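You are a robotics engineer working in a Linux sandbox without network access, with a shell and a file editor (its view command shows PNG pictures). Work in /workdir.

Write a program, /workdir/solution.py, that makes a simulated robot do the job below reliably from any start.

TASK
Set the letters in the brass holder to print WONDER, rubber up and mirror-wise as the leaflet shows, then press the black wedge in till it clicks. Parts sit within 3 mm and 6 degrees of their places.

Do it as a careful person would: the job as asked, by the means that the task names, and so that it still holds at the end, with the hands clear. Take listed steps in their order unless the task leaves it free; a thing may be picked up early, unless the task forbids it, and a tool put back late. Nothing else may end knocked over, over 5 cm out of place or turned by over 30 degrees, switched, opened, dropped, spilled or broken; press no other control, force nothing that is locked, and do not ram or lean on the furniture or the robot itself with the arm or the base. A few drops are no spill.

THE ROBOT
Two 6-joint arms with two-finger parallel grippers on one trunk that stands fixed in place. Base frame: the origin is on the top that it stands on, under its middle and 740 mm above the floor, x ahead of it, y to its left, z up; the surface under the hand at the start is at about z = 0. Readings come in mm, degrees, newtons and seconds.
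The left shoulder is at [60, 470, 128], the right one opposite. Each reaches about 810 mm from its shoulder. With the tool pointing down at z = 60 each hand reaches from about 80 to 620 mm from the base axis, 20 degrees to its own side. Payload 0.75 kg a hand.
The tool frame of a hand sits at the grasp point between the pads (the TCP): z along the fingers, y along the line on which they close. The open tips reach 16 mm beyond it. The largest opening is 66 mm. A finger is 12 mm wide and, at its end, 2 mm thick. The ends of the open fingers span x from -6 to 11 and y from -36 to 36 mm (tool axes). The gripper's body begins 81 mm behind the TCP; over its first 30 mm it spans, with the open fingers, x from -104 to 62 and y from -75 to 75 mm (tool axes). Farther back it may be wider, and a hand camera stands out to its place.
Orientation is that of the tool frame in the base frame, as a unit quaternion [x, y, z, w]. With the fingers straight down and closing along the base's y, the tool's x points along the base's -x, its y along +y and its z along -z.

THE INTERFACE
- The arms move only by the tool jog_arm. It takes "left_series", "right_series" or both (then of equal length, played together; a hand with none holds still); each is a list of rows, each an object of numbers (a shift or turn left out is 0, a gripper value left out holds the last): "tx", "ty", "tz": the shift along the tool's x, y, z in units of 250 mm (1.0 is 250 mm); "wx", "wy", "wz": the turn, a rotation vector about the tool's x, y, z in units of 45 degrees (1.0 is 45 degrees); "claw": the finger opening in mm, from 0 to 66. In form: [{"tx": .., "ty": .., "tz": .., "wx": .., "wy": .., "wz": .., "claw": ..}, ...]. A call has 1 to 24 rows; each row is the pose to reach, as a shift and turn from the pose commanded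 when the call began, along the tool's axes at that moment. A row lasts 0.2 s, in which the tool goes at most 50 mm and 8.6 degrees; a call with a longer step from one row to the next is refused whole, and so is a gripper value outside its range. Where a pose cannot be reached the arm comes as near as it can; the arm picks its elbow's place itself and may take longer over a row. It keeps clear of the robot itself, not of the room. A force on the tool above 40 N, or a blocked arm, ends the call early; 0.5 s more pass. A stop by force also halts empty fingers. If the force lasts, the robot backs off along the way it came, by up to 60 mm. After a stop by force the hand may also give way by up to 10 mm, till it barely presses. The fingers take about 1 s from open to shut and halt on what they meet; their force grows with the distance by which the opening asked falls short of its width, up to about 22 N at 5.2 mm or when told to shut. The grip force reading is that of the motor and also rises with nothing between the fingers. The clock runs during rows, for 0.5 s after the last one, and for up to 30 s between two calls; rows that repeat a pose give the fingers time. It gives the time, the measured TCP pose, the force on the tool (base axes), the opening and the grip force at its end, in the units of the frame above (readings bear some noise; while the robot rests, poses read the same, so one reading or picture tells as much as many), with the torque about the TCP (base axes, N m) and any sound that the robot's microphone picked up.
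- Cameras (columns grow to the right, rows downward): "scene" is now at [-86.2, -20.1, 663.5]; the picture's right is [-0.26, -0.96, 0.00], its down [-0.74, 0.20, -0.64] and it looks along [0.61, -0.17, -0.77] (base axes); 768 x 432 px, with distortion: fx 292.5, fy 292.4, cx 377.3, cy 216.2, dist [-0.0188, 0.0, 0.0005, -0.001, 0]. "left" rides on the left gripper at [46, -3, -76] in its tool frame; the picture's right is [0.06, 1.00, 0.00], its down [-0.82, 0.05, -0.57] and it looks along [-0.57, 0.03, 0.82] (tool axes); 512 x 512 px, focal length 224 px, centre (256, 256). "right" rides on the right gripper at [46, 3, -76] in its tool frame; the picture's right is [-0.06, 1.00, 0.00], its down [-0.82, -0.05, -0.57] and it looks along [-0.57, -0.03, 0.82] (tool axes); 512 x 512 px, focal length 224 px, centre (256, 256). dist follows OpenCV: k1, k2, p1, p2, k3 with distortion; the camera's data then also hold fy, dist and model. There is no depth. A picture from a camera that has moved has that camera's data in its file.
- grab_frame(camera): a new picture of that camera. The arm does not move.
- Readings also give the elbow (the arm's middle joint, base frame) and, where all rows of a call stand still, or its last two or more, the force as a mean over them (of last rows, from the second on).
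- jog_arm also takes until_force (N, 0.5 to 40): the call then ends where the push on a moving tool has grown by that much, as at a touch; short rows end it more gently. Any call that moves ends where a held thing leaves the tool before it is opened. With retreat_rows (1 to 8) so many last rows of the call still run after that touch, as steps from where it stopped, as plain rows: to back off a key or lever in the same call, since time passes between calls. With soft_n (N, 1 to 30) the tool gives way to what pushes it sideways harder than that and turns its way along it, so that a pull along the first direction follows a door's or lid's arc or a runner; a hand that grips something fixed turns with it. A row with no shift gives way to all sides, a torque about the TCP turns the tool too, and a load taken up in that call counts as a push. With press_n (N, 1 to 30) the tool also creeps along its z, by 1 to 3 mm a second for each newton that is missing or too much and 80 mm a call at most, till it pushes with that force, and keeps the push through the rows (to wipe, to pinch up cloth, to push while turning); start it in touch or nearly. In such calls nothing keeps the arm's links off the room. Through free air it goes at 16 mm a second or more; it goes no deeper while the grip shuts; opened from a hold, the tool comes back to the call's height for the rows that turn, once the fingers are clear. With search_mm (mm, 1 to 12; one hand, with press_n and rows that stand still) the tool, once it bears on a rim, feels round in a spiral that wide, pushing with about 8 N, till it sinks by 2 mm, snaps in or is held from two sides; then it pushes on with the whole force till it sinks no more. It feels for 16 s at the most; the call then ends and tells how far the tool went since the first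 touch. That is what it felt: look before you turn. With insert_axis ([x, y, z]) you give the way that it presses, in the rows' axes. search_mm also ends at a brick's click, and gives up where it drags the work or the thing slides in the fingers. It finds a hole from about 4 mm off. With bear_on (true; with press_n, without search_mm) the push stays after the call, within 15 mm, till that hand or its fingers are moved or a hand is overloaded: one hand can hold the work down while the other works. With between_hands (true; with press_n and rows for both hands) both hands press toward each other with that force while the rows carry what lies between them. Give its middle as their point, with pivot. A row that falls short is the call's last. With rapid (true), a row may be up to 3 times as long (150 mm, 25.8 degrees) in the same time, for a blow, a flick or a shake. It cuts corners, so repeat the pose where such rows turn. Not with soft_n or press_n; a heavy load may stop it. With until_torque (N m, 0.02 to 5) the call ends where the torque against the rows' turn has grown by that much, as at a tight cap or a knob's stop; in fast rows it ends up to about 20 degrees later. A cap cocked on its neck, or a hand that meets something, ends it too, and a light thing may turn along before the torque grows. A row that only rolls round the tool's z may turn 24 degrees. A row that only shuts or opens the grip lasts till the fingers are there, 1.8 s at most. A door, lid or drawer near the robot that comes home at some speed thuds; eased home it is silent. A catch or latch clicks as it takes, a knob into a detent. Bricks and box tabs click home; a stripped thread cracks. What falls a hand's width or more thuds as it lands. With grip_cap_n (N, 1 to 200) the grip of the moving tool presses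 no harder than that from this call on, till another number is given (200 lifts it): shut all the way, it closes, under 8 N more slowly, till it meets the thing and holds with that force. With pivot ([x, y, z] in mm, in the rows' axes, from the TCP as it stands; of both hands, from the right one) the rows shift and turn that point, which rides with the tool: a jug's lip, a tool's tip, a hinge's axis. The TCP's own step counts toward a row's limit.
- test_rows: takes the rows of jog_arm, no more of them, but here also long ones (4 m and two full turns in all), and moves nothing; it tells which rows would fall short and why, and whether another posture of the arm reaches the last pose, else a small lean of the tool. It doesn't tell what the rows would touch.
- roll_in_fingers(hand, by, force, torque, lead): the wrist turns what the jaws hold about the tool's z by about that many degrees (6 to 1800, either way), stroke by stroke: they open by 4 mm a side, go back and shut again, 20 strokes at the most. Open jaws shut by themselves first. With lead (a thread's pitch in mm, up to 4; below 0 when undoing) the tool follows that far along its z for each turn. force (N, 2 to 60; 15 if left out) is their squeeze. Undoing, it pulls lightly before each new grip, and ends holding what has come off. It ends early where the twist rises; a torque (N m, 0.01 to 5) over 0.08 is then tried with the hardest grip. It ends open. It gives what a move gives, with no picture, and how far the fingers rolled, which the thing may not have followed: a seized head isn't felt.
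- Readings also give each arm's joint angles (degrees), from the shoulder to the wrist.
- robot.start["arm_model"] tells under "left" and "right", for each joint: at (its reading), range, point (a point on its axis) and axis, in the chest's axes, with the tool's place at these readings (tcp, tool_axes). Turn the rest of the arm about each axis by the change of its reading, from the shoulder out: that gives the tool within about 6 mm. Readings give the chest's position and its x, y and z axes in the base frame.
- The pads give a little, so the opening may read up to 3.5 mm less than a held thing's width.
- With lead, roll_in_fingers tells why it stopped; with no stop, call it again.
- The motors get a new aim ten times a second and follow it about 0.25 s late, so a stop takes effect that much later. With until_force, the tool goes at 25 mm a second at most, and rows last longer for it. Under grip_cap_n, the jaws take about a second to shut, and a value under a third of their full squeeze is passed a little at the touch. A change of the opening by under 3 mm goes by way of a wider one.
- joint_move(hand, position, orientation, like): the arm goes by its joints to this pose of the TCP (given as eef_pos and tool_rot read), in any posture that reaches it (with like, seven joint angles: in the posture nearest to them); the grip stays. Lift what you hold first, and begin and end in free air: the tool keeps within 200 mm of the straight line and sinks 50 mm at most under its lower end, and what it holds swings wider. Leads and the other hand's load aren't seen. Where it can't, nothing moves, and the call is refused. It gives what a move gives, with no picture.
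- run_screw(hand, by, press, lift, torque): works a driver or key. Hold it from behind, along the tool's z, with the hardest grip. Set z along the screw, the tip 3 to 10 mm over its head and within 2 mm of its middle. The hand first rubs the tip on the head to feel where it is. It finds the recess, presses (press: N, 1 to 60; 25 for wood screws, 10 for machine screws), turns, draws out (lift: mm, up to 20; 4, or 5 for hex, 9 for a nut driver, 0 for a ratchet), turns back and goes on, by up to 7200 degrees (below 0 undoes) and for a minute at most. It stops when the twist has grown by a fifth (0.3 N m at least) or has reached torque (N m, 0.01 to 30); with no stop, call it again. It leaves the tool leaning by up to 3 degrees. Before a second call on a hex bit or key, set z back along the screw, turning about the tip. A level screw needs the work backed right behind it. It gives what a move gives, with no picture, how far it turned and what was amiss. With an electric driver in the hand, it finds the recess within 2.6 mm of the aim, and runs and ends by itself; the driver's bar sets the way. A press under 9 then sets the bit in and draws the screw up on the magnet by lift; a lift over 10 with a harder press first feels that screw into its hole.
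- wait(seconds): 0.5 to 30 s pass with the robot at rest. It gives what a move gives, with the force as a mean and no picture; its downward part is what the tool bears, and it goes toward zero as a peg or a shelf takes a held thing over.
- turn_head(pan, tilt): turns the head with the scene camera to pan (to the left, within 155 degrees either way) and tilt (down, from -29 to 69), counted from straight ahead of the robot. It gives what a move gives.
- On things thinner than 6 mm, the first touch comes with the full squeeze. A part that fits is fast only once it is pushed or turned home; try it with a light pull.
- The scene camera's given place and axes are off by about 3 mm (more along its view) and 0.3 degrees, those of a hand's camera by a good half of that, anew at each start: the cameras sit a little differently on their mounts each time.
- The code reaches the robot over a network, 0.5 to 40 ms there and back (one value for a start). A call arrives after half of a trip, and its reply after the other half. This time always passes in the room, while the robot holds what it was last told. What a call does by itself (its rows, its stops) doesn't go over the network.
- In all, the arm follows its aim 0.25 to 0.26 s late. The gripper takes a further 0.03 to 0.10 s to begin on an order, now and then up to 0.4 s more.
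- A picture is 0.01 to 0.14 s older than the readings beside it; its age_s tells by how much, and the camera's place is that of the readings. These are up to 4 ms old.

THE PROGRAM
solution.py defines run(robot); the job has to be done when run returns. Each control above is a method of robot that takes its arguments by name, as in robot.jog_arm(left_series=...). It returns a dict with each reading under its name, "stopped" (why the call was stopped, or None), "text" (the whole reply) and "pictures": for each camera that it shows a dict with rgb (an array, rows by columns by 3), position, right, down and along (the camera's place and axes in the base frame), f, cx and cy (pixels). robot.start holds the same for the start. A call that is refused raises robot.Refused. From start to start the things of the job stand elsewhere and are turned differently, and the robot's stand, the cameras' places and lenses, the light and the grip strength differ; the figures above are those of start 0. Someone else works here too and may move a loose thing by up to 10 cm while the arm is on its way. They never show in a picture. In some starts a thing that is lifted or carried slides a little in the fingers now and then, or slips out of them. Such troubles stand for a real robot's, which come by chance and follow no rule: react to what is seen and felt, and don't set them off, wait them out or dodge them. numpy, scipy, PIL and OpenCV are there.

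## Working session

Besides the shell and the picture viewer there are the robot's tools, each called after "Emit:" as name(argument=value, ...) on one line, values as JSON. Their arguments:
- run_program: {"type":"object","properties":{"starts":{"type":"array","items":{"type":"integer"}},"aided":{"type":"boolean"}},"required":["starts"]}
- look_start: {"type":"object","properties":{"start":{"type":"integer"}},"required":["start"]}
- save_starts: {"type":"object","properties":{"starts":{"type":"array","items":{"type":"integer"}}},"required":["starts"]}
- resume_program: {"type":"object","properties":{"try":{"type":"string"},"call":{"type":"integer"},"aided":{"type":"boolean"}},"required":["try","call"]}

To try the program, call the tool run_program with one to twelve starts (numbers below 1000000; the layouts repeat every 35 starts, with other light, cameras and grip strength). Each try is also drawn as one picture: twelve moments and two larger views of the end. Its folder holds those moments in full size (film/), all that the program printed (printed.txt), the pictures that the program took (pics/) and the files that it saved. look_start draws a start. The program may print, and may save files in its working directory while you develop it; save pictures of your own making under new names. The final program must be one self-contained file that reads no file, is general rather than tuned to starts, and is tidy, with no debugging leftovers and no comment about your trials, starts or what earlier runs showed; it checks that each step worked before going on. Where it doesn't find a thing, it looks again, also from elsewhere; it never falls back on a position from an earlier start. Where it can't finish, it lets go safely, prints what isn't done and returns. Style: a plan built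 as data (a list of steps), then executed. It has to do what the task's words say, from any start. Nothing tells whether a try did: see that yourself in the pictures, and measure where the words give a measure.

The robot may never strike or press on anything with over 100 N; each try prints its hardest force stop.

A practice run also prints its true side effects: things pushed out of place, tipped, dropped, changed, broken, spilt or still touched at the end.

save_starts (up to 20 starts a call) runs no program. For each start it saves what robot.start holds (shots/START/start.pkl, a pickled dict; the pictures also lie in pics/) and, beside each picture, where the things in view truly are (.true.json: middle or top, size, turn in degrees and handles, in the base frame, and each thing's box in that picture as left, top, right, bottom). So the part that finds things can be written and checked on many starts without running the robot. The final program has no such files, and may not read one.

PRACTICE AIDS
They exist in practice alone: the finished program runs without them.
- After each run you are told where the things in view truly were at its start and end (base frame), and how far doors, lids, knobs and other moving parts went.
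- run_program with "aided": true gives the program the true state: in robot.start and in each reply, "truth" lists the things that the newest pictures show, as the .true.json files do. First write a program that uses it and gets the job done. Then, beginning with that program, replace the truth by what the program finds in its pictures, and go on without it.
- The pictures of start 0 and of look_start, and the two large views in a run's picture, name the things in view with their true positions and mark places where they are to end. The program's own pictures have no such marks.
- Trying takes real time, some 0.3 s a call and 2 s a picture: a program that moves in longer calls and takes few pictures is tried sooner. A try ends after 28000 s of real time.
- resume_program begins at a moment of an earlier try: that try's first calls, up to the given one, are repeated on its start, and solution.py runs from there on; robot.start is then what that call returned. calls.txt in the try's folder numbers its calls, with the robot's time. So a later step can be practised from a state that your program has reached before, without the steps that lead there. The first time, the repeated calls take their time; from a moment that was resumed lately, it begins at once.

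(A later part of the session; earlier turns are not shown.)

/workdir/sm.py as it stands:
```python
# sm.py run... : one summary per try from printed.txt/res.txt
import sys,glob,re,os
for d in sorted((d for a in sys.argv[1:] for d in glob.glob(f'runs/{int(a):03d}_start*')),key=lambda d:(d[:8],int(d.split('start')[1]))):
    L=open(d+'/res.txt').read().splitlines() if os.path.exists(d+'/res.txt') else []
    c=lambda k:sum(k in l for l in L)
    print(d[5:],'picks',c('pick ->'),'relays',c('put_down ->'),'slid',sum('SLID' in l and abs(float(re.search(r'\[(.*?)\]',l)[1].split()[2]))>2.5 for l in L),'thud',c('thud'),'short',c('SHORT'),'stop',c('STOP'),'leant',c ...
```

Emit:
run_program(starts=[0,1,5,6,9,21], aided=true)

```text
start 0: the program ran to its end; ended at 566 s after 712 calls; force stops 0; side effects: none; picture: runs/018_start0/film.png
truly, at the start (base frame, mm): brass letter holder middle [235.0, -272.0, 12.0], turned 178.0 degrees; letter r stamp middle [136.0, -375.0, 16.0], turned -94.0 degrees; letter e stamp middle [486.0, -43.0, 16.0], turned -175.0 degrees; letter d stamp middle [317.0, -208.0, 16.0], turned 33.0 degrees; letter n stamp middle [350.0, -257.0, 16.0], turned 27.0 degrees; letter o stamp middle [288.0, -494.0, 16.0], turned -105.0 degrees; letter w stamp middle [234.0, -133.0, 16.0], turned 35.0 degrees; locking wedge middle [280.0, -387.0, 14.0], turned -150.0 degrees; letter a stamp middle [268.0, -20.0, 16.0], turned -90.0 degrees; letter s stamp middle [338.0, -410.0, 16.0], turned -90.0 degrees; brass finial middle [413.0, 220.0, 15.0], turned -90.0 degrees; plum paint tub middle [678.0, -495.0, 23.0], turned -105.0 degrees; leaflet middle [631.0, -218.0, 133.0], turned -89.0 degrees; brass finial middle [413.0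, 270.0, 15.0], turned -90.0 degrees; shrine roof middle [298.0, 320.0, 22.0], turned -90.0 degrees; shrine column middle [423.0, 335.0, 69.0], turned -90.0 degrees
truly, at the end (base frame, mm): brass letter holder middle [246.0, -268.0, 12.0], turned -178.0 degrees; letter r stamp middle [304.0, -266.0, 27.0], turned -178.0 degrees; letter e stamp middle [288.0, -267.0, 27.0], turned -178.0 degrees; letter d stamp middle [272.0, -268.0, 27.0], turned -178.0 degrees; letter n stamp middle [253.0, -268.0, 27.0], turned 2.0 degrees; letter o stamp middle [231.0, -269.0, 27.0], turned -178.0 degrees; letter w stamp middle [207.0, -270.0, 27.0], turned -178.0 degrees; locking wedge middle [186.0, -270.0, 25.0], turned 2.0 degrees; shrine column middle [423.0, 395.0, 69.0], turned -90.0 degrees; shrine column middle [423.0, 335.0, 69.0], turned -90.0 degrees; letter s stamp middle [338.0, -410.0, 16.0], turned -90.0 degrees; shrine plinth middle [318.0, 545.0, 10.0], turned -90.0 degrees; column stand middle [423.0, 365.0, 10.0], turned -90.0 degrees; leaflet middle [627.0, 545.0, 133.0], turned -90.0 degrees; shrine roof middle [298.0, 320.0, 22.0], turned -90.0 degrees; brass finial middle [413.0, 270.0, 15.0], turned -90.0 degrees
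Trying to set the R: no hand gets at the R.
Trying to set the W: the holder is not where it was.
Trying to set the W: the holder is not where it was.
Trying to set the W: the holder is not where it was.
Trying to set the W: the holder is not where it was.
Trying to set the W: the holder is not where it was.
Trying to press the wedge in till it clicks: the wedge does not click.
WONDER is set and the wedge has clicked.
calls 712 clock 566.1 cpu 21

start 1: the program ran to its end; ended at 492 s after 344 calls; force stops 3, the hardest at 46 N; side effects: none; picture: runs/018_start1/film.png
truly, at the start (base frame, mm): brass letter holder middle [299.0, -206.0, 12.0], turned -153.0 degrees; letter r stamp middle [399.0, -77.0, 16.0], turned -17.0 degrees; letter e stamp middle [356.0, 132.0, 16.0], turned 19.0 degrees; letter d stamp middle [165.0, -225.0, 16.0], turned -144.0 degrees; letter n stamp middle [244.0, -400.0, 16.0], turned -80.0 degrees; letter o stamp middle [291.0, -360.0, 16.0], turned -122.0 degrees; letter w stamp middle [242.0, -121.0, 16.0], turned 170.0 degrees; locking wedge middle [319.0, 14.0, 14.0], turned 15.0 degrees; shrine column middle [423.0, 395.0, 69.0], turned -90.0 degrees; shrine column middle [423.0, 335.0, 69.0], turned -90.0 degrees; letter s stamp middle [338.0, -410.0, 16.0], turned -90.0 degrees; shrine plinth middle [318.0, 545.0, 10.0], turned -90.0 degrees; column stand middle [423.0, 365.0, 10.0], turned -90.0 degrees; leaflet middle [626.0, 545.0, 133.0], turned -90.0 degrees; shrine roof middle [298.0, 320.0, 22.0], turned -90.0 degrees; brass finial middle [413.0, 270.0, 15.0], turned -90.0 degrees
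truly, at the end (base frame, mm): brass letter holder middle [319.0, -191.0, 12.0], turned -151.0 degrees; letter r stamp middle [370.0, -163.0, 27.0], turned -152.0 degrees; letter e stamp middle [356.0, -170.0, 27.0], turned -152.0 degrees; letter d stamp middle [342.0, -178.0, 27.0], turned -152.0 degrees; letter n stamp middle [325.0, -187.0, 27.0], turned 28.0 degrees; letter o stamp middle [307.0, -197.0, 27.0], turned 28.0 degrees; letter w stamp middle [286.0, -208.0, 27.0], turned -152.0 degrees; locking wedge middle [266.0, -219.0, 25.0], turned -151.0 degrees; shrine column middle [423.0, 395.0, 69.0], turned -90.0 degrees; shrine column middle [423.0, 335.0, 69.0], turned -90.0 degrees; letter s stamp middle [338.0, -410.0, 16.0], turned -90.0 degrees; shrine plinth middle [318.0, 545.0, 10.0], turned -90.0 degrees; column stand middle [423.0, 365.0, 10.0], turned -90.0 degrees; leaflet middle [626.0, 545.0, 133.0], turned -90.0 degrees; shrine roof middle [298.0, 320.0, 22.0], turned -90.0 degrees; brass finial middle [413.0, 270.0, 15.0], turned -90.0 degrees
Trying to set the O: the O is not where it was.
Trying to set the O: the O is no longer there.
Trying to press the wedge in till it clicks: the wedge does not click.
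Trying to press the wedge in till it clicks: the wedge does not click.
Trying to press the wedge in till it clicks: the wedge does not click.
WONDER is set and the wedge has clicked.
calls 344 clock 492.4 cpu 13

start 5: the program ran to its end; ended at 582 s after 433 calls; force stops 0; side effects: none; picture: runs/018_start5/film.png
truly, at the start (base frame, mm): brass letter holder middle [223.0, 115.0, 12.0], turned -83.0 degrees; letter r stamp middle [434.0, -168.0, 16.0], turned -56.0 degrees; letter e stamp middle [298.0, -27.0, 16.0], turned 71.0 degrees; letter d stamp middle [337.0, -178.0, 16.0], turned -19.0 degrees; letter n stamp middle [196.0, -427.0, 16.0], turned 129.0 degrees; letter o stamp middle [137.0, -186.0, 16.0], turned 55.0 degrees; letter w stamp middle [424.0, -9.0, 16.0], turned -138.0 degrees; locking wedge middle [306.0, -84.0, 14.0], turned -116.0 degrees; leaflet middle [573.0, -193.0, 133.0], turned -92.0 degrees; brass finial middle [363.0, 220.0, 15.0], turned -90.0 degrees; letter a stamp middle [218.0, -20.0, 16.0], turned -90.0 degrees; brass finial middle [363.0, 270.0, 15.0], turned -90.0 degrees; shrine column middle [373.0, 335.0, 69.0], turned -90.0 degrees; letter s stamp middle [288.0, -410.0, 16.0], turned -90.0 degrees; shrine roof middle [248.0, 320.0, 22.0], turned -90.0 degrees; moss paint tub middle [628.0, 105.0, 23.0], turned -90.0 degrees
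truly, at the end (base frame, mm): brass letter holder middle [222.0, 117.0, 12.0], turned -83.0 degrees; letter r stamp middle [214.0, 175.0, 27.0], turned -83.0 degrees; letter e stamp middle [217.0, 159.0, 27.0], turned -83.0 degrees; letter d stamp middle [219.0, 143.0, 27.0], turned -83.0 degrees; letter n stamp middle [221.0, 124.0, 27.0], turned -83.0 degrees; letter o stamp middle [224.0, 104.0, 27.0], turned -83.0 degrees; letter w stamp middle [227.0, 80.0, 27.0], turned -83.0 degrees; locking wedge middle [230.0, 58.0, 25.0], turned -83.0 degrees; shrine column middle [373.0, 395.0, 69.0], turned -90.0 degrees; shrine column middle [373.0, 335.0, 69.0], turned -90.0 degrees; column stand middle [373.0, 365.0, 10.0], turned -90.0 degrees; leaflet middle [577.0, 545.0, 133.0], turned -90.0 degrees; letter s stamp middle [288.0, -410.0, 16.0], turned -90.0 degrees; shrine plinth middle [268.0, 545.0, 10.0], turned -90.0 degrees; brass finial middle [363.0, 270.0, 15.0], turned -90.0 degrees; shrine roof middle [248.0, 320.0, 22.0], turned -90.0 degrees
Trying to set the R: the R is not where it was.
Trying to set the R: the R is no longer there.
Trying to set the wedge: stopped in row 10 (right hand): the held thing left the tool; the commanded pose is now the measured one.
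Trying to set the wedge: the wedge does not go down into the channel.
WONDER is set and the wedge has clicked.
calls 433 clock 582.5 cpu 16

start 6: the program ran to its end; ended at 1394 s after 1273 calls; force stops 0; side effects: none; picture: runs/018_start6/film.png
truly, at the start (base frame, mm): brass letter holder middle [197.0, -231.0, 12.0], turned -4.0 degrees; letter r stamp middle [190.0, -409.0, 16.0], turned 79.0 degrees; letter e stamp middle [399.0, -200.0, 16.0], turned 141.0 degrees; letter d stamp middle [290.0, -136.0, 16.0], turned -93.0 degrees; letter n stamp middle [305.0, -218.0, 16.0], turned 131.0 degrees; letter o stamp middle [414.0, -158.0, 16.0], turned -70.0 degrees; letter w stamp middle [351.0, -115.0, 16.0], turned 156.0 degrees; locking wedge middle [352.0, -217.0, 14.0], turned 78.0 degrees; shrine column middle [423.0, 395.0, 69.0], turned -90.0 degrees; shrine column middle [423.0, 335.0, 69.0], turned -90.0 degrees; shrine plinth middle [318.0, 545.0, 10.0], turned -90.0 degrees; column stand middle [423.0, 365.0, 10.0], turned -90.0 degrees; leaflet middle [626.0, 545.0, 133.0], turned -90.0 degrees; shrine roof middle [298.0, 320.0, 22.0], turned -90.0 degrees; brass finial middle [413.0, 270.0, 15.0], turned -90.0 degrees; brass finial middle [413.0, 220.0, 15.0], turned -90.0 degrees
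truly, at the end (base frame, mm): brass letter holder middle [195.0, -232.0, 12.0], turned -4.0 degrees; letter r stamp middle [138.0, -229.0, 27.0], turned -4.0 degrees; letter e stamp middle [154.0, -229.0, 27.0], turned -4.0 degrees; letter d stamp middle [170.0, -230.0, 27.0], turned -4.0 degrees; letter n stamp middle [189.0, -232.0, 27.0], turned 176.0 degrees; letter o stamp middle [267.0, -125.0, 16.0], turned -76.0 degrees; letter w stamp middle [351.0, -115.0, 16.0], turned 156.0 degrees; locking wedge middle [352.0, -217.0, 14.0], turned 78.0 degrees; shrine column middle [423.0, 395.0, 69.0], turned -90.0 degrees; shrine column middle [423.0, 335.0, 69.0], turned -90.0 degrees; letter s stamp middle [338.0, -410.0, 16.0], turned -90.0 degrees; shrine plinth middle [318.0, 545.0, 10.0], turned -90.0 degrees; column stand middle [423.0, 365.0, 10.0], turned -90.0 degrees; leaflet middle [626.0, 545.0, 133.0], turned -90.0 degrees; shrine roof middle [298.0, 320.0, 22.0], turned -90.0 degrees; brass finial middle [413.0, 270.0, 15.0], turned -90.0 degrees
Trying to set the R: the R is not where it was.
Trying to set the O: the O cannot be brought to the holder.
Trying to set the O: the O cannot be brought to the holder.
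Trying to set the O: the O cannot be brought to the holder.
Trying to set the O: the O cannot be brought to the holder.
Trying to set the O: the O cannot be brought to the holder.
Trying to set the O: the O has left the fingers.
Trying to set the O: stopped in row 2 (right hand): the held thing left the tool; the commanded pose is now the measured one.
Not done: set the O; set the W; set the wedge; press the wedge in till it clicks; check the row; take the hands away.
calls 1273 clock 1393.8 cpu 58

start 9: the program ran to its end; ended at 411 s after 452 calls; force stops 7, the hardest at 55 N; side effects: none; picture: runs/018_start9/film.png
truly, at the start (base frame, mm): brass letter holder middle [180.0, -325.0, 12.0], turned 47.0 degrees; letter r stamp middle [274.0, -261.0, 16.0], turned -104.0 degrees; letter e stamp middle [316.0, -311.0, 16.0], turned -169.0 degrees; letter d stamp middle [344.0, -91.0, 16.0], turned 21.0 degrees; letter n stamp middle [265.0, -177.0, 16.0], turned 107.0 degrees; letter o stamp middle [432.0, -224.0, 16.0], turned 146.0 degrees; letter w stamp middle [398.0, -100.0, 16.0], turned 53.0 degrees; locking wedge middle [299.0, -512.0, 14.0], turned 108.0 degrees; letter a stamp middle [268.0, -70.0, 16.0], turned -90.0 degrees; brass finial middle [413.0, 170.0, 15.0], turned -90.0 degrees; letter s stamp middle [338.0, -460.0, 16.0], turned -90.0 degrees; brass finial middle [413.0, 220.0, 15.0], turned -90.0 degrees; shrine roof middle [298.0, 270.0, 22.0], turned -90.0 degrees; shrine column middle [423.0, 285.0, 69.0], turned -90.0 degrees; shrine column middle [423.0, 345.0, 69.0], turned -90.0 degrees; column stand middle [423.0, 315.0, 10.0], turned -90.0 degrees
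truly, at the end (base frame, mm): brass letter holder middle [181.0, -324.0, 12.0], turned 47.0 degrees; letter r stamp middle [141.0, -367.0, 27.0], turned 47.0 degrees; letter e stamp middle [151.0, -355.0, 27.0], turned 47.0 degrees; letter d stamp middle [163.0, -344.0, 27.0], turned 47.0 degrees; letter n stamp middle [176.0, -330.0, 27.0], turned -133.0 degrees; letter o stamp middle [189.0, -315.0, 27.0], turned -133.0 degrees; letter w stamp middle [206.0, -297.0, 27.0], turned 47.0 degrees; locking wedge middle [222.0, -281.0, 25.0], turned 46.0 degrees; shrine column middle [423.0, 345.0, 69.0], turned -90.0 degrees; letter s stamp middle [338.0, -460.0, 16.0], turned -90.0 degrees; shrine plinth middle [318.0, 495.0, 10.0], turned -90.0 degrees; shrine column middle [423.0, 285.0, 69.0], turned -90.0 degrees; column stand middle [423.0, 315.0, 10.0], turned -90.0 degrees; leaflet middle [627.0, 495.0, 133.0], turned -90.0 degrees; shrine roof middle [298.0, 270.0, 22.0], turned -90.0 degrees; brass finial middle [413.0, 220.0, 15.0], turned -90.0 degrees
Trying to press the wedge in till it clicks: the wedge does not click.
Trying to press the wedge in till it clicks: the wedge does not click.
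Trying to press the wedge in till it clicks: the wedge does not click.
Trying to press the wedge in till it clicks: the wedge does not click.
Trying to press the wedge in till it clicks: the wedge does not click.
Trying to press the wedge in till it clicks: the wedge does not click.
Trying to press the wedge in till it clicks: the wedge does not click.
Not done: press the wedge in till it clicks; check the row; take the hands away.
calls 452 clock 410.8 cpu 16

start 21: the program ran to its end; ended at 479 s after 283 calls; force stops 0; side effects: none; picture: runs/018_start21/film.png
truly, at the start (base frame, mm): brass letter holder middle [462.0, -23.0, 12.0], turned 95.0 degrees; letter r stamp middle [264.0, -278.0, 16.0], turned -94.0 degrees; letter e stamp middle [490.0, -301.0, 16.0], turned -116.0 degrees; letter d stamp middle [398.0, 39.0, 16.0], turned -89.0 degrees; letter n stamp middle [152.0, -208.0, 16.0], turned -143.0 degrees; letter o stamp middle [345.0, -501.0, 16.0], turned -31.0 degrees; letter w stamp middle [438.0, -175.0, 16.0], turned -113.0 degrees; locking wedge middle [96.0, -47.0, 14.0], turned 91.0 degrees; letter a stamp middle [268.0, -20.0, 16.0], turned -90.0 degrees; brass finial middle [413.0, 220.0, 15.0], turned -90.0 degrees; letter s stamp middle [338.0, -410.0, 16.0], turned -90.0 degrees; brass finial middle [413.0, 270.0, 15.0], turned -90.0 degrees; shrine column middle [423.0, 335.0, 69.0], turned -90.0 degrees; shrine roof middle [298.0, 320.0, 22.0], turned -90.0 degrees; leaflet middle [622.0, -185.0, 133.0], turned -89.0 degrees; moss paint tub middle [678.0, 105.0, 23.0], turned -90.0 degrees
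truly, at the end (base frame, mm): brass letter holder middle [453.0, -34.0, 12.0], turned 93.0 degrees; letter r stamp middle [456.0, -92.0, 27.0], turned 93.0 degrees; letter e stamp middle [455.0, -76.0, 27.0], turned 93.0 degrees; letter d stamp middle [454.0, -59.0, 27.0], turned 93.0 degrees; letter n stamp middle [453.0, -41.0, 27.0], turned 93.0 degrees; letter o stamp middle [452.0, -20.0, 27.0], turned 93.0 degrees; letter w stamp middle [328.0, -304.0, 14.0], turned 91.0 degrees; locking wedge middle [96.0, -47.0, 14.0], turned 91.0 degrees; shrine column middle [423.0, 395.0, 69.0], turned -90.0 degrees; shrine column middle [423.0, 335.0, 69.0], turned -90.0 degrees; letter s stamp middle [338.0, -410.0, 16.0], turned -90.0 degrees; shrine plinth middle [318.0, 545.0, 10.0], turned -90.0 degrees; column stand middle [423.0, 365.0, 10.0], turned -90.0 degrees; leaflet middle [627.0, 545.0, 133.0], turned -90.0 degrees; shrine roof middle [298.0, 320.0, 22.0], turned -90.0 degrees; brass finial middle [413.0, 270.0, 15.0], turned -90.0 degrees
Trying to set the W: stopped in row 19 (right hand): the held thing left the tool; the commanded pose is now the measured one.
Trying to set the W: the fingers do not get round the W.
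Trying to set the W: the fingers do not get round the W.
Trying to set the W: the fingers do not get round the W.
Trying to set the W: the fingers do not get round the W.
Trying to set the W: the fingers do not get round the W.
Trying to set the W: the fingers do not get round the W.
Not done: set the W; set the wedge; press the wedge in till it clicks; check the row; take the hands away.
calls 283 clock 478.8 cpu 12
```

```bash
cd /workdir; python3 sm.py 18; for s in 9 1 0; do echo "== $s"; grep -v study runs/018_start$s/res.txt | grep -A200 'insert wedge' | cut -c1-140 | awk '!/ push \[/ || NR%2==0' | head -$((s==1?62:30)); done
```

```text
018_start0 picks 12 relays 2 slid 1 thud 0 short 0 stop 0 leant 0 maxF 24 left 1 calls 711
018_start1 picks 9 relays 2 slid 1 thud 0 short 0 stop 3 leant 0 maxF 36 left 1 calls 342
018_start5 picks 10 relays 2 slid 0 thud 0 short 0 stop 1 leant 0 maxF 10 left 4 calls 432
018_start6 picks 53 relays 48 slid 1 thud 0 short 0 stop 1 leant 0 maxF 12 left 0 calls 1271
018_start9 picks 7 relays 0 slid 0 thud 0 short 0 stop 7 leant 0 maxF 45 left 0 calls 450
018_start21 picks 7 relays 1 slid 1 thud 1 short 0 stop 1 leant 0 maxF 9 left 1 calls 280
== 9
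342   279  insert wedge cost 0.0 slack 0 entry 0
344   282     SLID [ 0.2 -0.  -1.6] [-0.1 -1.   0. ] {'on_brass': True}
344   282   sight_holder -> piece [29.3 -2.5 60.6] [-0.3 -1.7  0. ] TRUE wedge dxyz [28.2 -2.3 62. ] yaw 0 tilt 1
349   288     SLID [-3.2 -0.4  2.1] [-0.   4.8  0.4] {'on_brass': True}
349   288   sight_holder -> piece [-1.6  2.1 32.5] [5.  4.3 0.5] TRUE wedge dxyz [ 0.8  2.2 31. ] yaw -1 tilt 5
351   291     push piece [ 0.5  3.1 22.6] [ 5.  -0.4 -0. ] F [-1.9 -1.8 13.4] w 20.9
352   292     push piece [ 0.7  1.6 23.1] [ 4.8 -0.6  0.4] F [2.2 2.7 3.6] w 20.9
353   293     push piece [-0.  -3.1 22.8] [ 4.5 -0.5  0.4] F [1.5 2.1 0.2] w 20.9
354   295     push piece [-0.  -2.1 20.2] [ 0.1 -0.1 -0.1] F [-0.4  1.9  1.9] w 20.9
355   296     push piece [-1.2 -1.2 13.8] [ 0.2 -0.2  0.2] F [0.5 1.7 1.3] w 20.9
356   297   HEARD snap [-2.9, -3.9, 13.4] [-0.1, 0.0, 0.4]
356   297     push piece [-1.5 -1.  12. ] [0.1 0.1 0.1] F [-4.8 -0.4 13.4] w 20.9
361   304  sight_holder -> [ 179.7 -323.9   -1.8] [ 0.   0.  48.8] 
361   304  check_row -> slack 0.0 TRUE wedge dxyz [ 0.7 -0.7 11. ] yaw -1 tilt 0
363   308  sight_holder -> [ 181.1 -323.5   -1.9] [ 0.   0.  48.8] 
367   314    push [61.5  0.3 57.2] F [-0.5 -0.7  6.8] w 0.0
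369   316    push [61.5  0.4 57.1] F [-6.1  1.5 13.8] w 0.0
371   318    push [61.8  0.2 56.9] F [-10.3   0.4  30.1] w 0.0
372   319  STOP stopped in row 1 (right hand): the force on the tool passed its limit at 41 N (the readings are from after the stop); the co
372   319    push [62.1  0.5 57.4] F [-2.3  0.6  1.6] w 0.2
372   319  recover 
375   322  sight_holder -> [ 181.5 -323.1   -1.8] [ 0.   0.  48.7] 
379   328    push [61.3  0.4 57.2] F [-1.   0.6 10.5] w 0.0
381   330    push [61.6  0.3 56.9] F [-12.1  -0.3  25.6] w 0.0
383   332  STOP stopped in row 1 (right hand): the force on the tool passed its limit at 42 N (the readings are from after the stop); the co
383   332  recover 
386   335  sight_holder -> [ 181.5 -323.2   -2.1] [ 0.   0.  48.7] 
391   342    push [62.1  0.1 57.4] F [-3.7 -0.2  7.1] w 0.0
393   344    push [62.1  0.1 57.3] F [-7.7 -0.1 18.3] w 0.0
395   346    push [62.2  0.1 57.2] F [-9.7 -0.2 31.1] w 0.0
== 1
256   378  insert wedge cost 0.0 slack 0 entry 0
259   385   sight_holder -> piece [-34.2  -0.7  58.2] [0.3 0.2 0.1] TRUE wedge dxyz [-34.5   0.3  58. ] yaw 0 tilt 0
263   389     SLID [ 8.1 -1.4  4.1] [ -0.7 -16.8  -1.3] {'on_brass': True}
263   389   sight_holder -> piece [ 9.3  0.6 34.1] [  4.2 -16.7  -1.9] TRUE wedge dxyz [ 0.4  1.5 29. ] yaw 0 tilt 5
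267   394     settle left 1.1 of 1.0 after 4
268   396     push piece [-0.1  2.4 23.4] [4.8 0.7 0. ] F [10.1  1.1 16.1] w 20.8
269   398     push piece [ 0.6  0.7 23. ] [ 5.   0.  -0.5] F [5.7 2.  1.9] w 20.8
270   399     push piece [ 0.6 -1.3 19.3] [-0.2  0.2  0.1] F [ 2.3 -2.8  0.4] w 20.8
271   401     push piece [ 0.2 -1.6 13.2] [-0.2  0.2  0.2] F [6.4 0.4 8.2] w 20.8
272   402     push piece [-0.1 -1.5 13.1] [-0.5  1.3 -0.1] F [10.   1.4 14.1] w 20.8
277   409  sight_holder -> [ 318.3 -191.4   -0.6] [  -0.    -0.  -152.8] 
277   409  check_row -> slack 0.5 TRUE wedge dxyz [ 0.8  0.2 10. ] yaw 0 tilt 25
280   418  sight_holder -> [ 319.8 -191.1    0.3] [  -0.    -0.  -152.7] 
286   426    push [61.  -0.  58.3] F [ 1.2 -0.4  4. ] w 0.0
288   428    push [61.  -0.2 57.7] F [ 5.5  1.1 12.2] w 0.0
290   430    push [60.6 -0.6 57.6] F [ 7.3  2.6 18.4] w 0.0
292   431    push [59.8 -0.7 57.4] F [ 9.2  2.9 25.9] w 0.0
294   433    push [59.1 -0.7 57.1] F [11.5  4.  35.7] w 0.0
295   434  STOP stopped in row 1 (right hand): the force on the tool passed its limit at 44 N (the readings are from after the stop); the co
295   434    push [59.1 -1.1 57.7] F [3.4 0.4 7.5] w 0.0
295   434  recover 
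298   437  sight_holder -> [ 319.7 -191.3    0.1] [  -0.    -0.  -152.7] 
300   440    settle left 2.7 of 2.0 after 2
303   444    push [61.9  0.4 57.6] F [-0.5 -0.7  4.5] w 0.0
305   446    push [60.6  0.3 57.6] F [3.9 1.  9.8] w 0.0
307   448    push [59.4  0.  57.2] F [ 2.3  1.9 19.5] w 0.0
309   449    push [58.6 -0.  57.2] F [ 4.5  3.7 26.1] w 0.0
311   451    push [57.5 -0.4 57. ] F [ 7.1  5.  32.7] w 0.0
313   452  STOP stopped in row 1 (right hand): the force on the tool passed its limit at 46 N (the readings are from after the stop); the co
313   452  recover 
316   455  sight_holder -> [ 319.9 -191.3   -0.4] [  -0.    -0.  -152.9] 
320   462    push [61.7 -0.6 58.6] F [ 1.  -0.4  6.6] w 0.0
322   464    push [61.  -0.8 58.4] F [ 5.7  1.6 11.6] w 0.0
324   465    push [60.2 -1.1 58. ] F [ 5.7  2.4 20.7] w 0.0
326   467    push [59.5 -1.4 57.8] F [11.2  3.9 31.5] w 0.0
328   468    push [58.9 -1.5 57.7] F [10.1  4.4 32. ] w 0.0
330   470  STOP stopped in row 1 (right hand): the force on the tool passed its limit at 43 N (the readings are from after the stop); the co
330   470  recover 
333   473  sight_holder -> [ 320.2 -190.8    0. ] [  -0.   -0. -153.] 
338   481    push [60.9 -0.  58.4] F [0.6 0.7 5.3] w 0.0
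339   482  HEARD snap [1.1, 1.2, 4.2] [0.3, 0.2, -0.9]
339   482    push [62.  -0.7 56.3] F [-1.5 -0.6  4.2] w 0.0
342   487  sight_holder -> [ 320.1 -190.7   -0.5] [  -0.    -0.  -152.9] 
== 0
655   490  insert wedge cost 0.0 slack 0 entry 0
658   496   sight_holder -> piece [27.7 -2.9 59.1] [ 0.   0.6 -0.1] TRUE wedge dxyz [26.3 -6.  59. ] yaw -1 tilt 0
660   500     settle left 2.4 of 2.0 after 2
662   501     SLID [ 1.6  0.  -4.3] [-0.   2.5  0.1] {'on_brass': True}
662   501   sight_holder -> piece [ 2.5  7.2 25.4] [5.  2.9 0.2] TRUE wedge dxyz [-0.7  3.  29. ] yaw -1 tilt 5
666   506     settle left 1.2 of 1.0 after 4
667   508     push piece [ 1.5  2.8 20.6] [ 4.8 -0.2  0.4] F [ 3.6 -0.4  1.5] w 21.0
668   509     push piece [ 1.1 -0.5 19.7] [ 5.2 -0.2 -0.3] F [ 4.4  3.2 -0.3] w 21.0
669   511     push piece [ 1.1 -2.5 18.6] [-0.1 -0.1 -0.4] F [ 2.3 -1.7  3.2] w 21.0
670   512     push piece [ 0.7 -3.6 17.6] [-0.6  0.1  0.1] F [ 7.6  7.6 23. ] w 21.0
675   520  sight_holder -> [ 245.1 -264.8   -0.7] [ -0.   -0.  175.1] 
675   520  check_row -> slack 0.2 TRUE wedge dxyz [ 0.3  2.  11. ] yaw 0 tilt 46
677   523  sight_holder -> [ 244.2 -270.5   -1.6] [ -0.   -0.  174.9] 
679   526    settle left 2.3 of 2.0 after 2
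683   532    push [60.9 -3.  57.3] F [ 0.9 -3.6  5. ] w 0.0
685   534    push [61.3 -4.6 54.9] F [ 0.4 -6.3  9.1] w 0.0
687   535    push [61.7 -6.2 53.1] F [ 2.  -7.1 10.7] w 0.0
689   537    push [61.3 -7.  51.5] F [ 2.5 -5.4 12.6] w 0.0
691   538    push [61.2 -8.3 50.2] F [ 3.6 -3.1 14.5] w 0.0
693   540    push [ 61.5 -10.5  46.3] F [ 2.6 -7.2 12. ] w 0.0
695   541    push [ 61.6 -10.   44.5] F [ 2.7 -8.2 12.9] w 0.0
697   542    push [ 62.  -10.5  42.5] F [ 4.7 -6.6 17.8] w 0.0
699   544    push [ 61.6 -11.2  41.8] F [ 6.5 -3.4 24.3] w 0.0
699   544  recover 
702   548  sight_holder -> [ 244.3 -273.8   -1.6] [  0.    0.  177.2] 
708   556  HEARD snap [-0.3, -0.7, 6.2] [-0.4, -0.4, -0.6]
708   556    push [62.3  0.9 57.1] F [0.3 0.7 6.2] w 0.0
711   562  sight_holder -> [ 245.3 -267.9   -1.1] [ -0.    0.  177.4] 
```

```bash
cd /workdir && ls && wc -l parts/*
```

```text
__pycache__
an1.py
build.py
cal1.py
cal2.py
cal3.py
cal4.py
cal5.py
cal6.py
cal7.py
core.py
crop.py
dev.py
devlog.py
ed.py
exp1.py
g1.py
g2.py
g3.py
g4.py
g5.py
g6.py
harness.py
mk.sh
mont.py
my
off.py
parts
pic.py
pics
runs
shots
sm.py
solution.py
start0
t1.py
t2.py
t3.py
tab.py
topview.py
v1.py
v2.py
v3.py
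v4.py
w1.py
w2.py
  184 parts/p1.py
  345 parts/p2.py
  175 parts/p3.py
  420 parts/p4.py
  459 parts/p5.py
 1583 total
```

```bash
cd /workdir && cat parts/p1.py parts/p3.py
```

```text
"""Set the rubber letters of WONDER into the brass holder and lock them with the wedge.

Lengths are in mm, angles in degrees, poses are 4 x 4 matrices in the base frame.  A piece's own
frame has its origin under its foot, z up and x along the line of type.  The holder's x points to
the end that takes the wedge, so a piece that is set has the holder's axes.
"""
import itertools
from collections import namedtuple

import cv2
import numpy as np
from scipy.ndimage import gaussian_filter1d
from scipy.spatial.transform import Rotation

# ------------------------------------------------------------------------------------- the things

WEDGE = "wedge"
ROW = ("R", "E", "D", "N", "O", "W", WEDGE)      # from the holder's plain end, as in the leaflet
LETTERS = ROW.index(WEDGE)
WIDTH = {"W": 27.0, "O": 21.6, "N": 19.7, "D": 18.0, "E": 14.9, "R": 16.2, "A": 23.0, "S": 13.6,
         WEDGE: 14.0}
TWO_WAY = ("O", "N", "S", WEDGE)                 # the same after half a turn
DEPTH = 22.0
WOOD_TOP, RUBBER_TOP, GLYPH_TOP = 26.8, 29.35, 31.0
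WEDGE_TOP, WEDGE_TAPER, WEDGE_FOOT = 28.0, 8.0, 7.5
HOLDER_LENGTH, HOLDER_WIDTH, RIM, FLOOR = 154.0, 39.1, 23.0, 11.0
CHANNEL_END, MARK = 66.7, 58.0                   # the dark mark on the floor is the wedge's place
GAP = 7.0                                        # between the row and a letter that is let down

GLYPH_ART = """
@GLYPHS@
"""
GLYPHS = {letter: np.array([[".-+#".index(c) / 3 for c in line.split()[i]]
                            for line in block.splitlines()], np.float32)
          for letters, block in zip(("WOND", "ERAS"), GLYPH_ART.strip().split("\n\n"))
          for i, letter in enumerate(letters)}


def row_end(count):
    """Where along the holder a closed-up row of so many pieces ends."""
    return -CHANNEL_END + sum(WIDTH[name] for name in ROW[:count])


def slot(name):
    """Where the middle of a piece belongs along the holder."""
    return row_end(ROW.index(name)) + WIDTH[name] / 2 + (name == WEDGE)


def most_slack(name):
    """How far a row that ends with this piece may stop short, and leave room for the next one."""
    return max(0.0, CHANNEL_END - row_end(ROW.index(name) + 2) - 2 * GAP)


class Trouble(Exception):
    """A step did not come out as it should."""


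# ------------------------------------------------------------------------------------------ poses

def pose(position=(0, 0, 0), rotation=None):
    matrix = np.eye(4)
    matrix[:3, 3] = position
    if rotation is not None:
        matrix[:3, :3] = rotation
    return matrix


def spin(vector):
    return Rotation.from_rotvec(vector, degrees=True).as_matrix()


def spin_of(rotation):
    return Rotation.from_matrix(rotation[:3, :3]).as_rotvec(degrees=True)


def shift(x=0.0, y=0.0, z=0.0):
    return pose((x, y, z))


def turn(x=0.0, y=0.0, z=0.0):
    return pose(rotation=spin((x, y, z)))


def upright(x, y, yaw, z=0.0):
    return shift(x, y, z) @ turn(z=yaw)


def inverse(matrix):
    return pose(-matrix[:3, :3].T @ matrix[:3, 3], matrix[:3, :3].T)


def carry(matrix, points):
    return np.asarray(points) @ matrix[:3, :3].T + matrix[:3, 3]


def yaw_of(matrix):
    return np.degrees(np.arctan2(matrix[1, 0], matrix[0, 0]))


def lean_of(matrix):
    return np.degrees(np.arccos(np.clip(matrix[2, 2], -1, 1)))


def righting(place, axis=2):
    """The least turn that brings a face of a block square to an axis: flat, for the vertical."""
    normal = place[:3, np.argmax(abs(place[axis, :3]))]
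    sine = np.cross(normal * np.sign(normal[axis]), np.eye(3)[axis])
    return np.degrees(sine / np.sinc(np.arcsin(np.linalg.norm(sine)) / np.pi))


def turned(place, vector, point):
    """A pose turned in the base frame about one of its own points."""
    pivot = pose(carry(place, point))
    return pivot @ turn(*vector) @ inverse(pivot) @ place


def angle_between(a, b):
    return np.linalg.norm(spin_of(inverse(a) @ b))


def nudges(place, xs, ys, yaws):
    """A pose shifted along its own level axes and turned about the vertical, in all these ways."""
    frame = upright(*place[:2, 3], yaw_of(place))
    grid = np.array(list(itertools.product(xs, ys, yaws)), float)
    moves = np.tile(np.eye(4), (len(grid), 1, 1))
    moves[:, :3, :3], moves[:, :2, 3] = spin(grid[:, 2:] * (0, 0, 1)), grid[:, :2]
    return frame @ moves @ inverse(frame) @ place


def wrap(angle, period=360):
    return (angle + period / 2) % period - period / 2


def apart(a, b):
    """Level distance between two poses."""
    return np.hypot(*(a[:2, 3] - b[:2, 3]))


def between(a, b, part):
    return pose(a[:3, 3] + part * (b[:3, 3] - a[:3, 3]),
                a[:3, :3] @ spin(part * spin_of(inverse(a) @ b)))


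# ------------------------------------------------------------------------------------- kinematics

SIDE = {"left": 1, "right": -1}
SHOULDER = {hand: np.array([60.0, 470.0 * side, 128.0]) for hand, side in SIDE.items()}
UPPER_ARM, FOREARM, HAND_LENGTH = np.array([59.55, 0.0, 300.0]), 300.0, 199.8
JOINT_RANGE = np.array([[-175, -104, 2, -175, -105, -175], [175, 70, 178, 175, 126, 175]])
FLANGE = np.array([[0.0, 0.0, 1.0], [0.0, 1.0, 0.0], [-1.0, 0.0, 0.0]])
DOWN = turn(y=180)                               # fingers down, the camera looking along +x
Chain = namedtuple("Chain", "tool axes points")


def forward(hand, joints):
    """The tool's pose, and each joint's axis and place.  Both arms count as the right one."""
    links = ((2, (0, 0, 0)), (1, UPPER_ARM), (1, (FOREARM, 0, 0)), (0, (0, 0, 0)),
             (1, (0, 0, 0)), (0, (HAND_LENGTH, 0, 0)))
    place, rotation, axes, points = SHOULDER[hand], np.eye(3), [], []
    for angle, (axis, link) in zip(np.subtract(joints, (0, 0, 90, 0, 0, 0)), links):
        axes.append(rotation[:, axis])
        points.append(place)
        rotation = rotation @ spin(np.eye(3)[axis] * angle)
        place = place + rotation @ link
    return Chain(pose(place, rotation @ FLANGE), np.array(axes), np.array(points))


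def joints_for(hand, tool):
    """The joint angles for a tool pose; out of reach, those of the stretched arm."""
    wrist = tool[:3, 3] - HAND_LENGTH * tool[:3, 2] - SHOULDER[hand]
    span, upper = np.linalg.norm(wrist), np.linalg.norm(UPPER_ARM)
    cosines = ((upper ** 2 + span ** 2 - FOREARM ** 2) / (2 * upper * span),
               (upper ** 2 + FOREARM ** 2 - span ** 2) / (2 * upper * FOREARM))
    at_shoulder, at_elbow = np.degrees(np.arccos(np.clip(cosines, -1, 1)))
    crook, swing, rise = np.degrees(np.arctan2((UPPER_ARM[0], wrist[1], wrist[2]),
                                               (UPPER_ARM[2], wrist[0], np.hypot(*wrist[:2]))))
    shoulder, elbow = 90 - rise - at_shoulder - crook, 180 - at_elbow + crook
    forearm = spin((0, 0, swing)) @ spin((0, shoulder + elbow - 90, 0))
    m = forearm.T @ tool[:3, :3] @ FLANGE.T
    wrist_joints = np.arctan2((m[1, 0], np.hypot(m[0, 1], m[0, 2]), m[0, 1]),
                              (-m[2, 0], m[0, 0], m[0, 2]))
    return np.r_[swing, shoulder, elbow, np.degrees(wrist_joints)]


# ---------------------------------------------------------------------------------------- the arm

NEARLY = np.array([0.12, 0.7, 0.2, 0, 0, 0])


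class Arm:
    """One arm.  Poses given to it are true ones; it allows for its joints' offsets and friction."""

    def __init__(self, robot, hand):
        self.robot, self.hand, self.reply = robot, hand, robot.start
        self.command = self.reading()
        self.mount = inverse(self.reading()) @ camera_pose(robot.start["pictures"][hand])
        self.mount_error = np.eye(4)
        self.offsets, self.doubt = np.zeros(6), np.eye(6) * 3.0 ** 2
        self.bias, self.heard, self.adrift = np.zeros(6), "", False

    def value(self, name):
        return self.reply[f"{self.hand}_{name}"]

    def reading(self):
        return pose(self.value("eef_pos"), Rotation.from_quat(self.value("tool_rot")).as_matrix())

    def axes(self, tool):
        return forward(self.hand, joints_for(self.hand, tool)).axes

    def to_true(self, tool, sign=1):
        return pose(tool[:3, 3], spin(sign * self.offsets @ self.axes(tool)) @ tool[:3, :3])

    def to_read(self, tool):
        near = self.to_true(tool, -1)
        return pose(tool[:3, 3], spin(-self.offsets @ self.axes(near)) @ tool[:3, :3])

    def tool(self):
        return self.to_true(self.reading())

    def learn(self, view, error, spread):
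        """Refine the joints' offsets from the turn by which a view is off, and right the view."""
        axes = self.axes(view.reading).T
        self.doubt += np.eye(6) * 0.15 ** 2
        gain = self.doubt @ axes.T @ np.linalg.inv(axes @ self.doubt @ axes.T + spread)
        self.offsets = self.offsets + gain @ error
        self.doubt -= gain @ axes @ self.doubt
        before = view.tool
        self.place(view)
        return view.tool @ inverse(before)

    def tilt_doubt(self):
        axes = self.axes(self.reading()).T[:2]
        return max(0.5, np.sqrt(np.trace(axes @ self.doubt @ axes.T) / 2))

    def place(self, view):
        view.tool = self.to_true(view.reading)
        view.camera = view.tool @ self.mount_error @ self.mount

    def look(self):
        picture = self.robot.grab_frame(camera=self.hand)["pictures"][self.hand]
        view = View(picture, np.eye(4))
        view.reading = camera_pose(picture) @ inverse(self.mount)
        self.place(view)
        view.hide_fingers(view.tool, self.value("grip_width"))
        return view

    def calibrate(self):
        """Find from the fingers' outline where the camera sits on the hand."""
        view, fingers = self.look(), Fingers(self.value("grip_width"))
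        view.blind[:] = 0
        fits = [view.fit(fingers, view.tool @ shift(z=z), (0.05, 0.05, 0.05, 3, 3, 4),
                         (14, 10, 6, 6, 4, 3, 2, 2)) for z in (0, -3, 3)]
        fit = max(fits, key=lambda fit: fit.share)
        if fit.share > 0.7:
            self.mount_error = inverse(fit.pose) @ view.tool @ self.mount_error
        return fit.share > 0.7

    def rows(self, commands, claw=None):
        """The arguments that give commanded poses to the robot, one to a row."""
        rows = []
        for change in inverse(self.command) @ commands:
            numbers = np.r_[change[:3, 3] / 250, spin_of(change) / 45]
            rows.append(dict(zip(("tx", "ty", "tz", "wx", "wy", "wz"), map(float, numbers))))
            if claw is not None:
                rows[-1]["claw"] = float(claw)
        return {f"{self.hand}_series": rows}

    def can_take(self, tool):
        """Whether the robot lets the hand come this close to the arm's own foot."""
        inward = (SHOULDER[self.hand] - carry(tool, [(0, 0, 0), (0, 0, -110)]))[:, :2]
        distance = np.linalg.norm(inward, axis=1)
        if distance.min() > 190:
            return True
        closer = shift(*5 * inward[0] / distance[0]) @ self.to_read(tool)
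        return "no clear posture" not in self.robot.test_rows(**self.rows([closer]))["text"]

    def send(self, commands, claw=None, step=40):
        """Go through commanded poses in rows of at most this step; tells whether all were met."""
        stops = []
        for a, b in zip([self.command, *commands], commands):
            count = 1 + int(max(np.linalg.norm((b - a)[:3, 3]) / step, angle_between(a, b) / 7.6))
            stops += [between(a, b, (i + 1) / count) for i in range(count)]
        for batch in np.array_split(stops, -(-len(stops) // 22)):
            self.reply = self.robot.jog_arm(**self.rows(batch, claw))
            self.command, self.heard = batch[-1], self.heard + str(self.reply.get("heard") or "")
            if self.reply["stopped"]:
                self.command = self.reading()
                raise Trouble(self.reply["stopped"])
            if "out of reach" in self.reply["text"]:
                self.command, self.adrift = self.lead(self.joints(), 0), True
                return False
        return True

    def grip(self, opening):
        self.send([self.command] * 2, opening)

    def aim(self, goal, now):
        """The joint angles for a goal; a heavy joint that is nearly there stays where it is."""
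        goal, free = self.to_read(goal), np.ones(6, bool)
        wanted, weight = joints_for(self.hand, goal), np.array([1, 1, 1, 0.7, 0.7, 2.0])
        for group in ([1], [0, 2]):
            free[group] = abs(wanted - now)[group] > NEARLY[group]
            wanted[~free] = now[~free]
            chain = forward(self.hand, wanted)
            levers = np.radians(np.cross(chain.axes, chain.tool[:3, 3] - chain.points))
            miss = np.r_[goal[:3, 3] - chain.tool[:3, 3], spin_of(goal @ inverse(chain.tool))]
            wanted[free] += np.linalg.lstsq((np.c_[levers, chain.axes][free] * weight).T,
                                            miss * weight, rcond=None)[0]
        return wanted, np.sign(wanted - now) * (abs(wanted - now) > 0.1)

    def lead(self, joints, ways):
        """The command that takes the joints to these angles against their friction."""
        points = forward(self.hand, joints).points - SHOULDER[self.hand]
        elbow, wrist = points[[2, 4]] @ spin((0, 0, joints[0]))[:, 0]
        load = (0.8 * elbow + 1.5 * wrist) / 1000
        lag = ways * np.array([0.15, 1.15 * load, 0.35, 0.25, 0.1, 0.3]) + (0, -load, 0.15, 0, 0, 0)
        lag[[2, 4]] += np.array([-0.4, 0.4]) * lag[1] * np.clip(2 * load - 0.8, 0, 1)
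        return forward(self.hand, joints + lag + self.bias).tool

    def joints(self):
        return joints_for(self.hand, self.reading())

    def glide(self, goal, *before):
        """Go to a goal through free air, and note how far the joints stay behind."""
        wanted, ways = self.aim(goal, self.joints())
        commands = [self.lead(*self.aim(tool, self.joints())) for tool in before]
        commands += [self.lead(wanted, ways)] * 2 + [self.lead(wanted, 0)]
        if self.send(commands, step=12):
            self.bias += 0.5 * np.clip(wanted - self.joints(), -0.6, 0.6) * (1, 0, 1, 1, 1, 1)

    def settle(self, goal, within, tries):
        """Glide to a goal again and again till the tool is there; gives the distance left."""
        for _ in range(tries):
            off = inverse(goal) @ self.tool()
            if max(np.linalg.norm(off[:3, 3]), *abs(spin_of(off)) / (1.2, 1.2, 0.6)) < within:
                break
            self.glide(goal)
        return np.linalg.norm((goal - self.tool())[:3, 3])

    def push(self, *goals):
        """Go slowly through goals that may lie beyond what the tool meets."""
        commands, now = [], self.joints()
        for goal in goals:
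            now, ways = self.aim(goal, now)
            commands.append(self.lead(now, ways))
        self.send(commands, step=2)

    def follow(self, tools, claw=None):
        """Sweep through poses that lie close together."""
        self.bias[:] = 0
        commands = [self.lead(joints_for(self.hand, self.to_read(tool)), 0) for tool in tools]
        if not self.send(commands, claw):
            raise Trouble(f"the {self.hand} arm falls short")
        if self.adrift:                          # rows that fell short left the command unknown
            self.reply = self.robot.joint_move(
                hand=self.hand, position=self.command[:3, 3].tolist(),
                orientation=Rotation.from_matrix(self.command[:3, :3]).as_quat().tolist(),
                like=self.value("joint angles"))
            self.adrift = False
```

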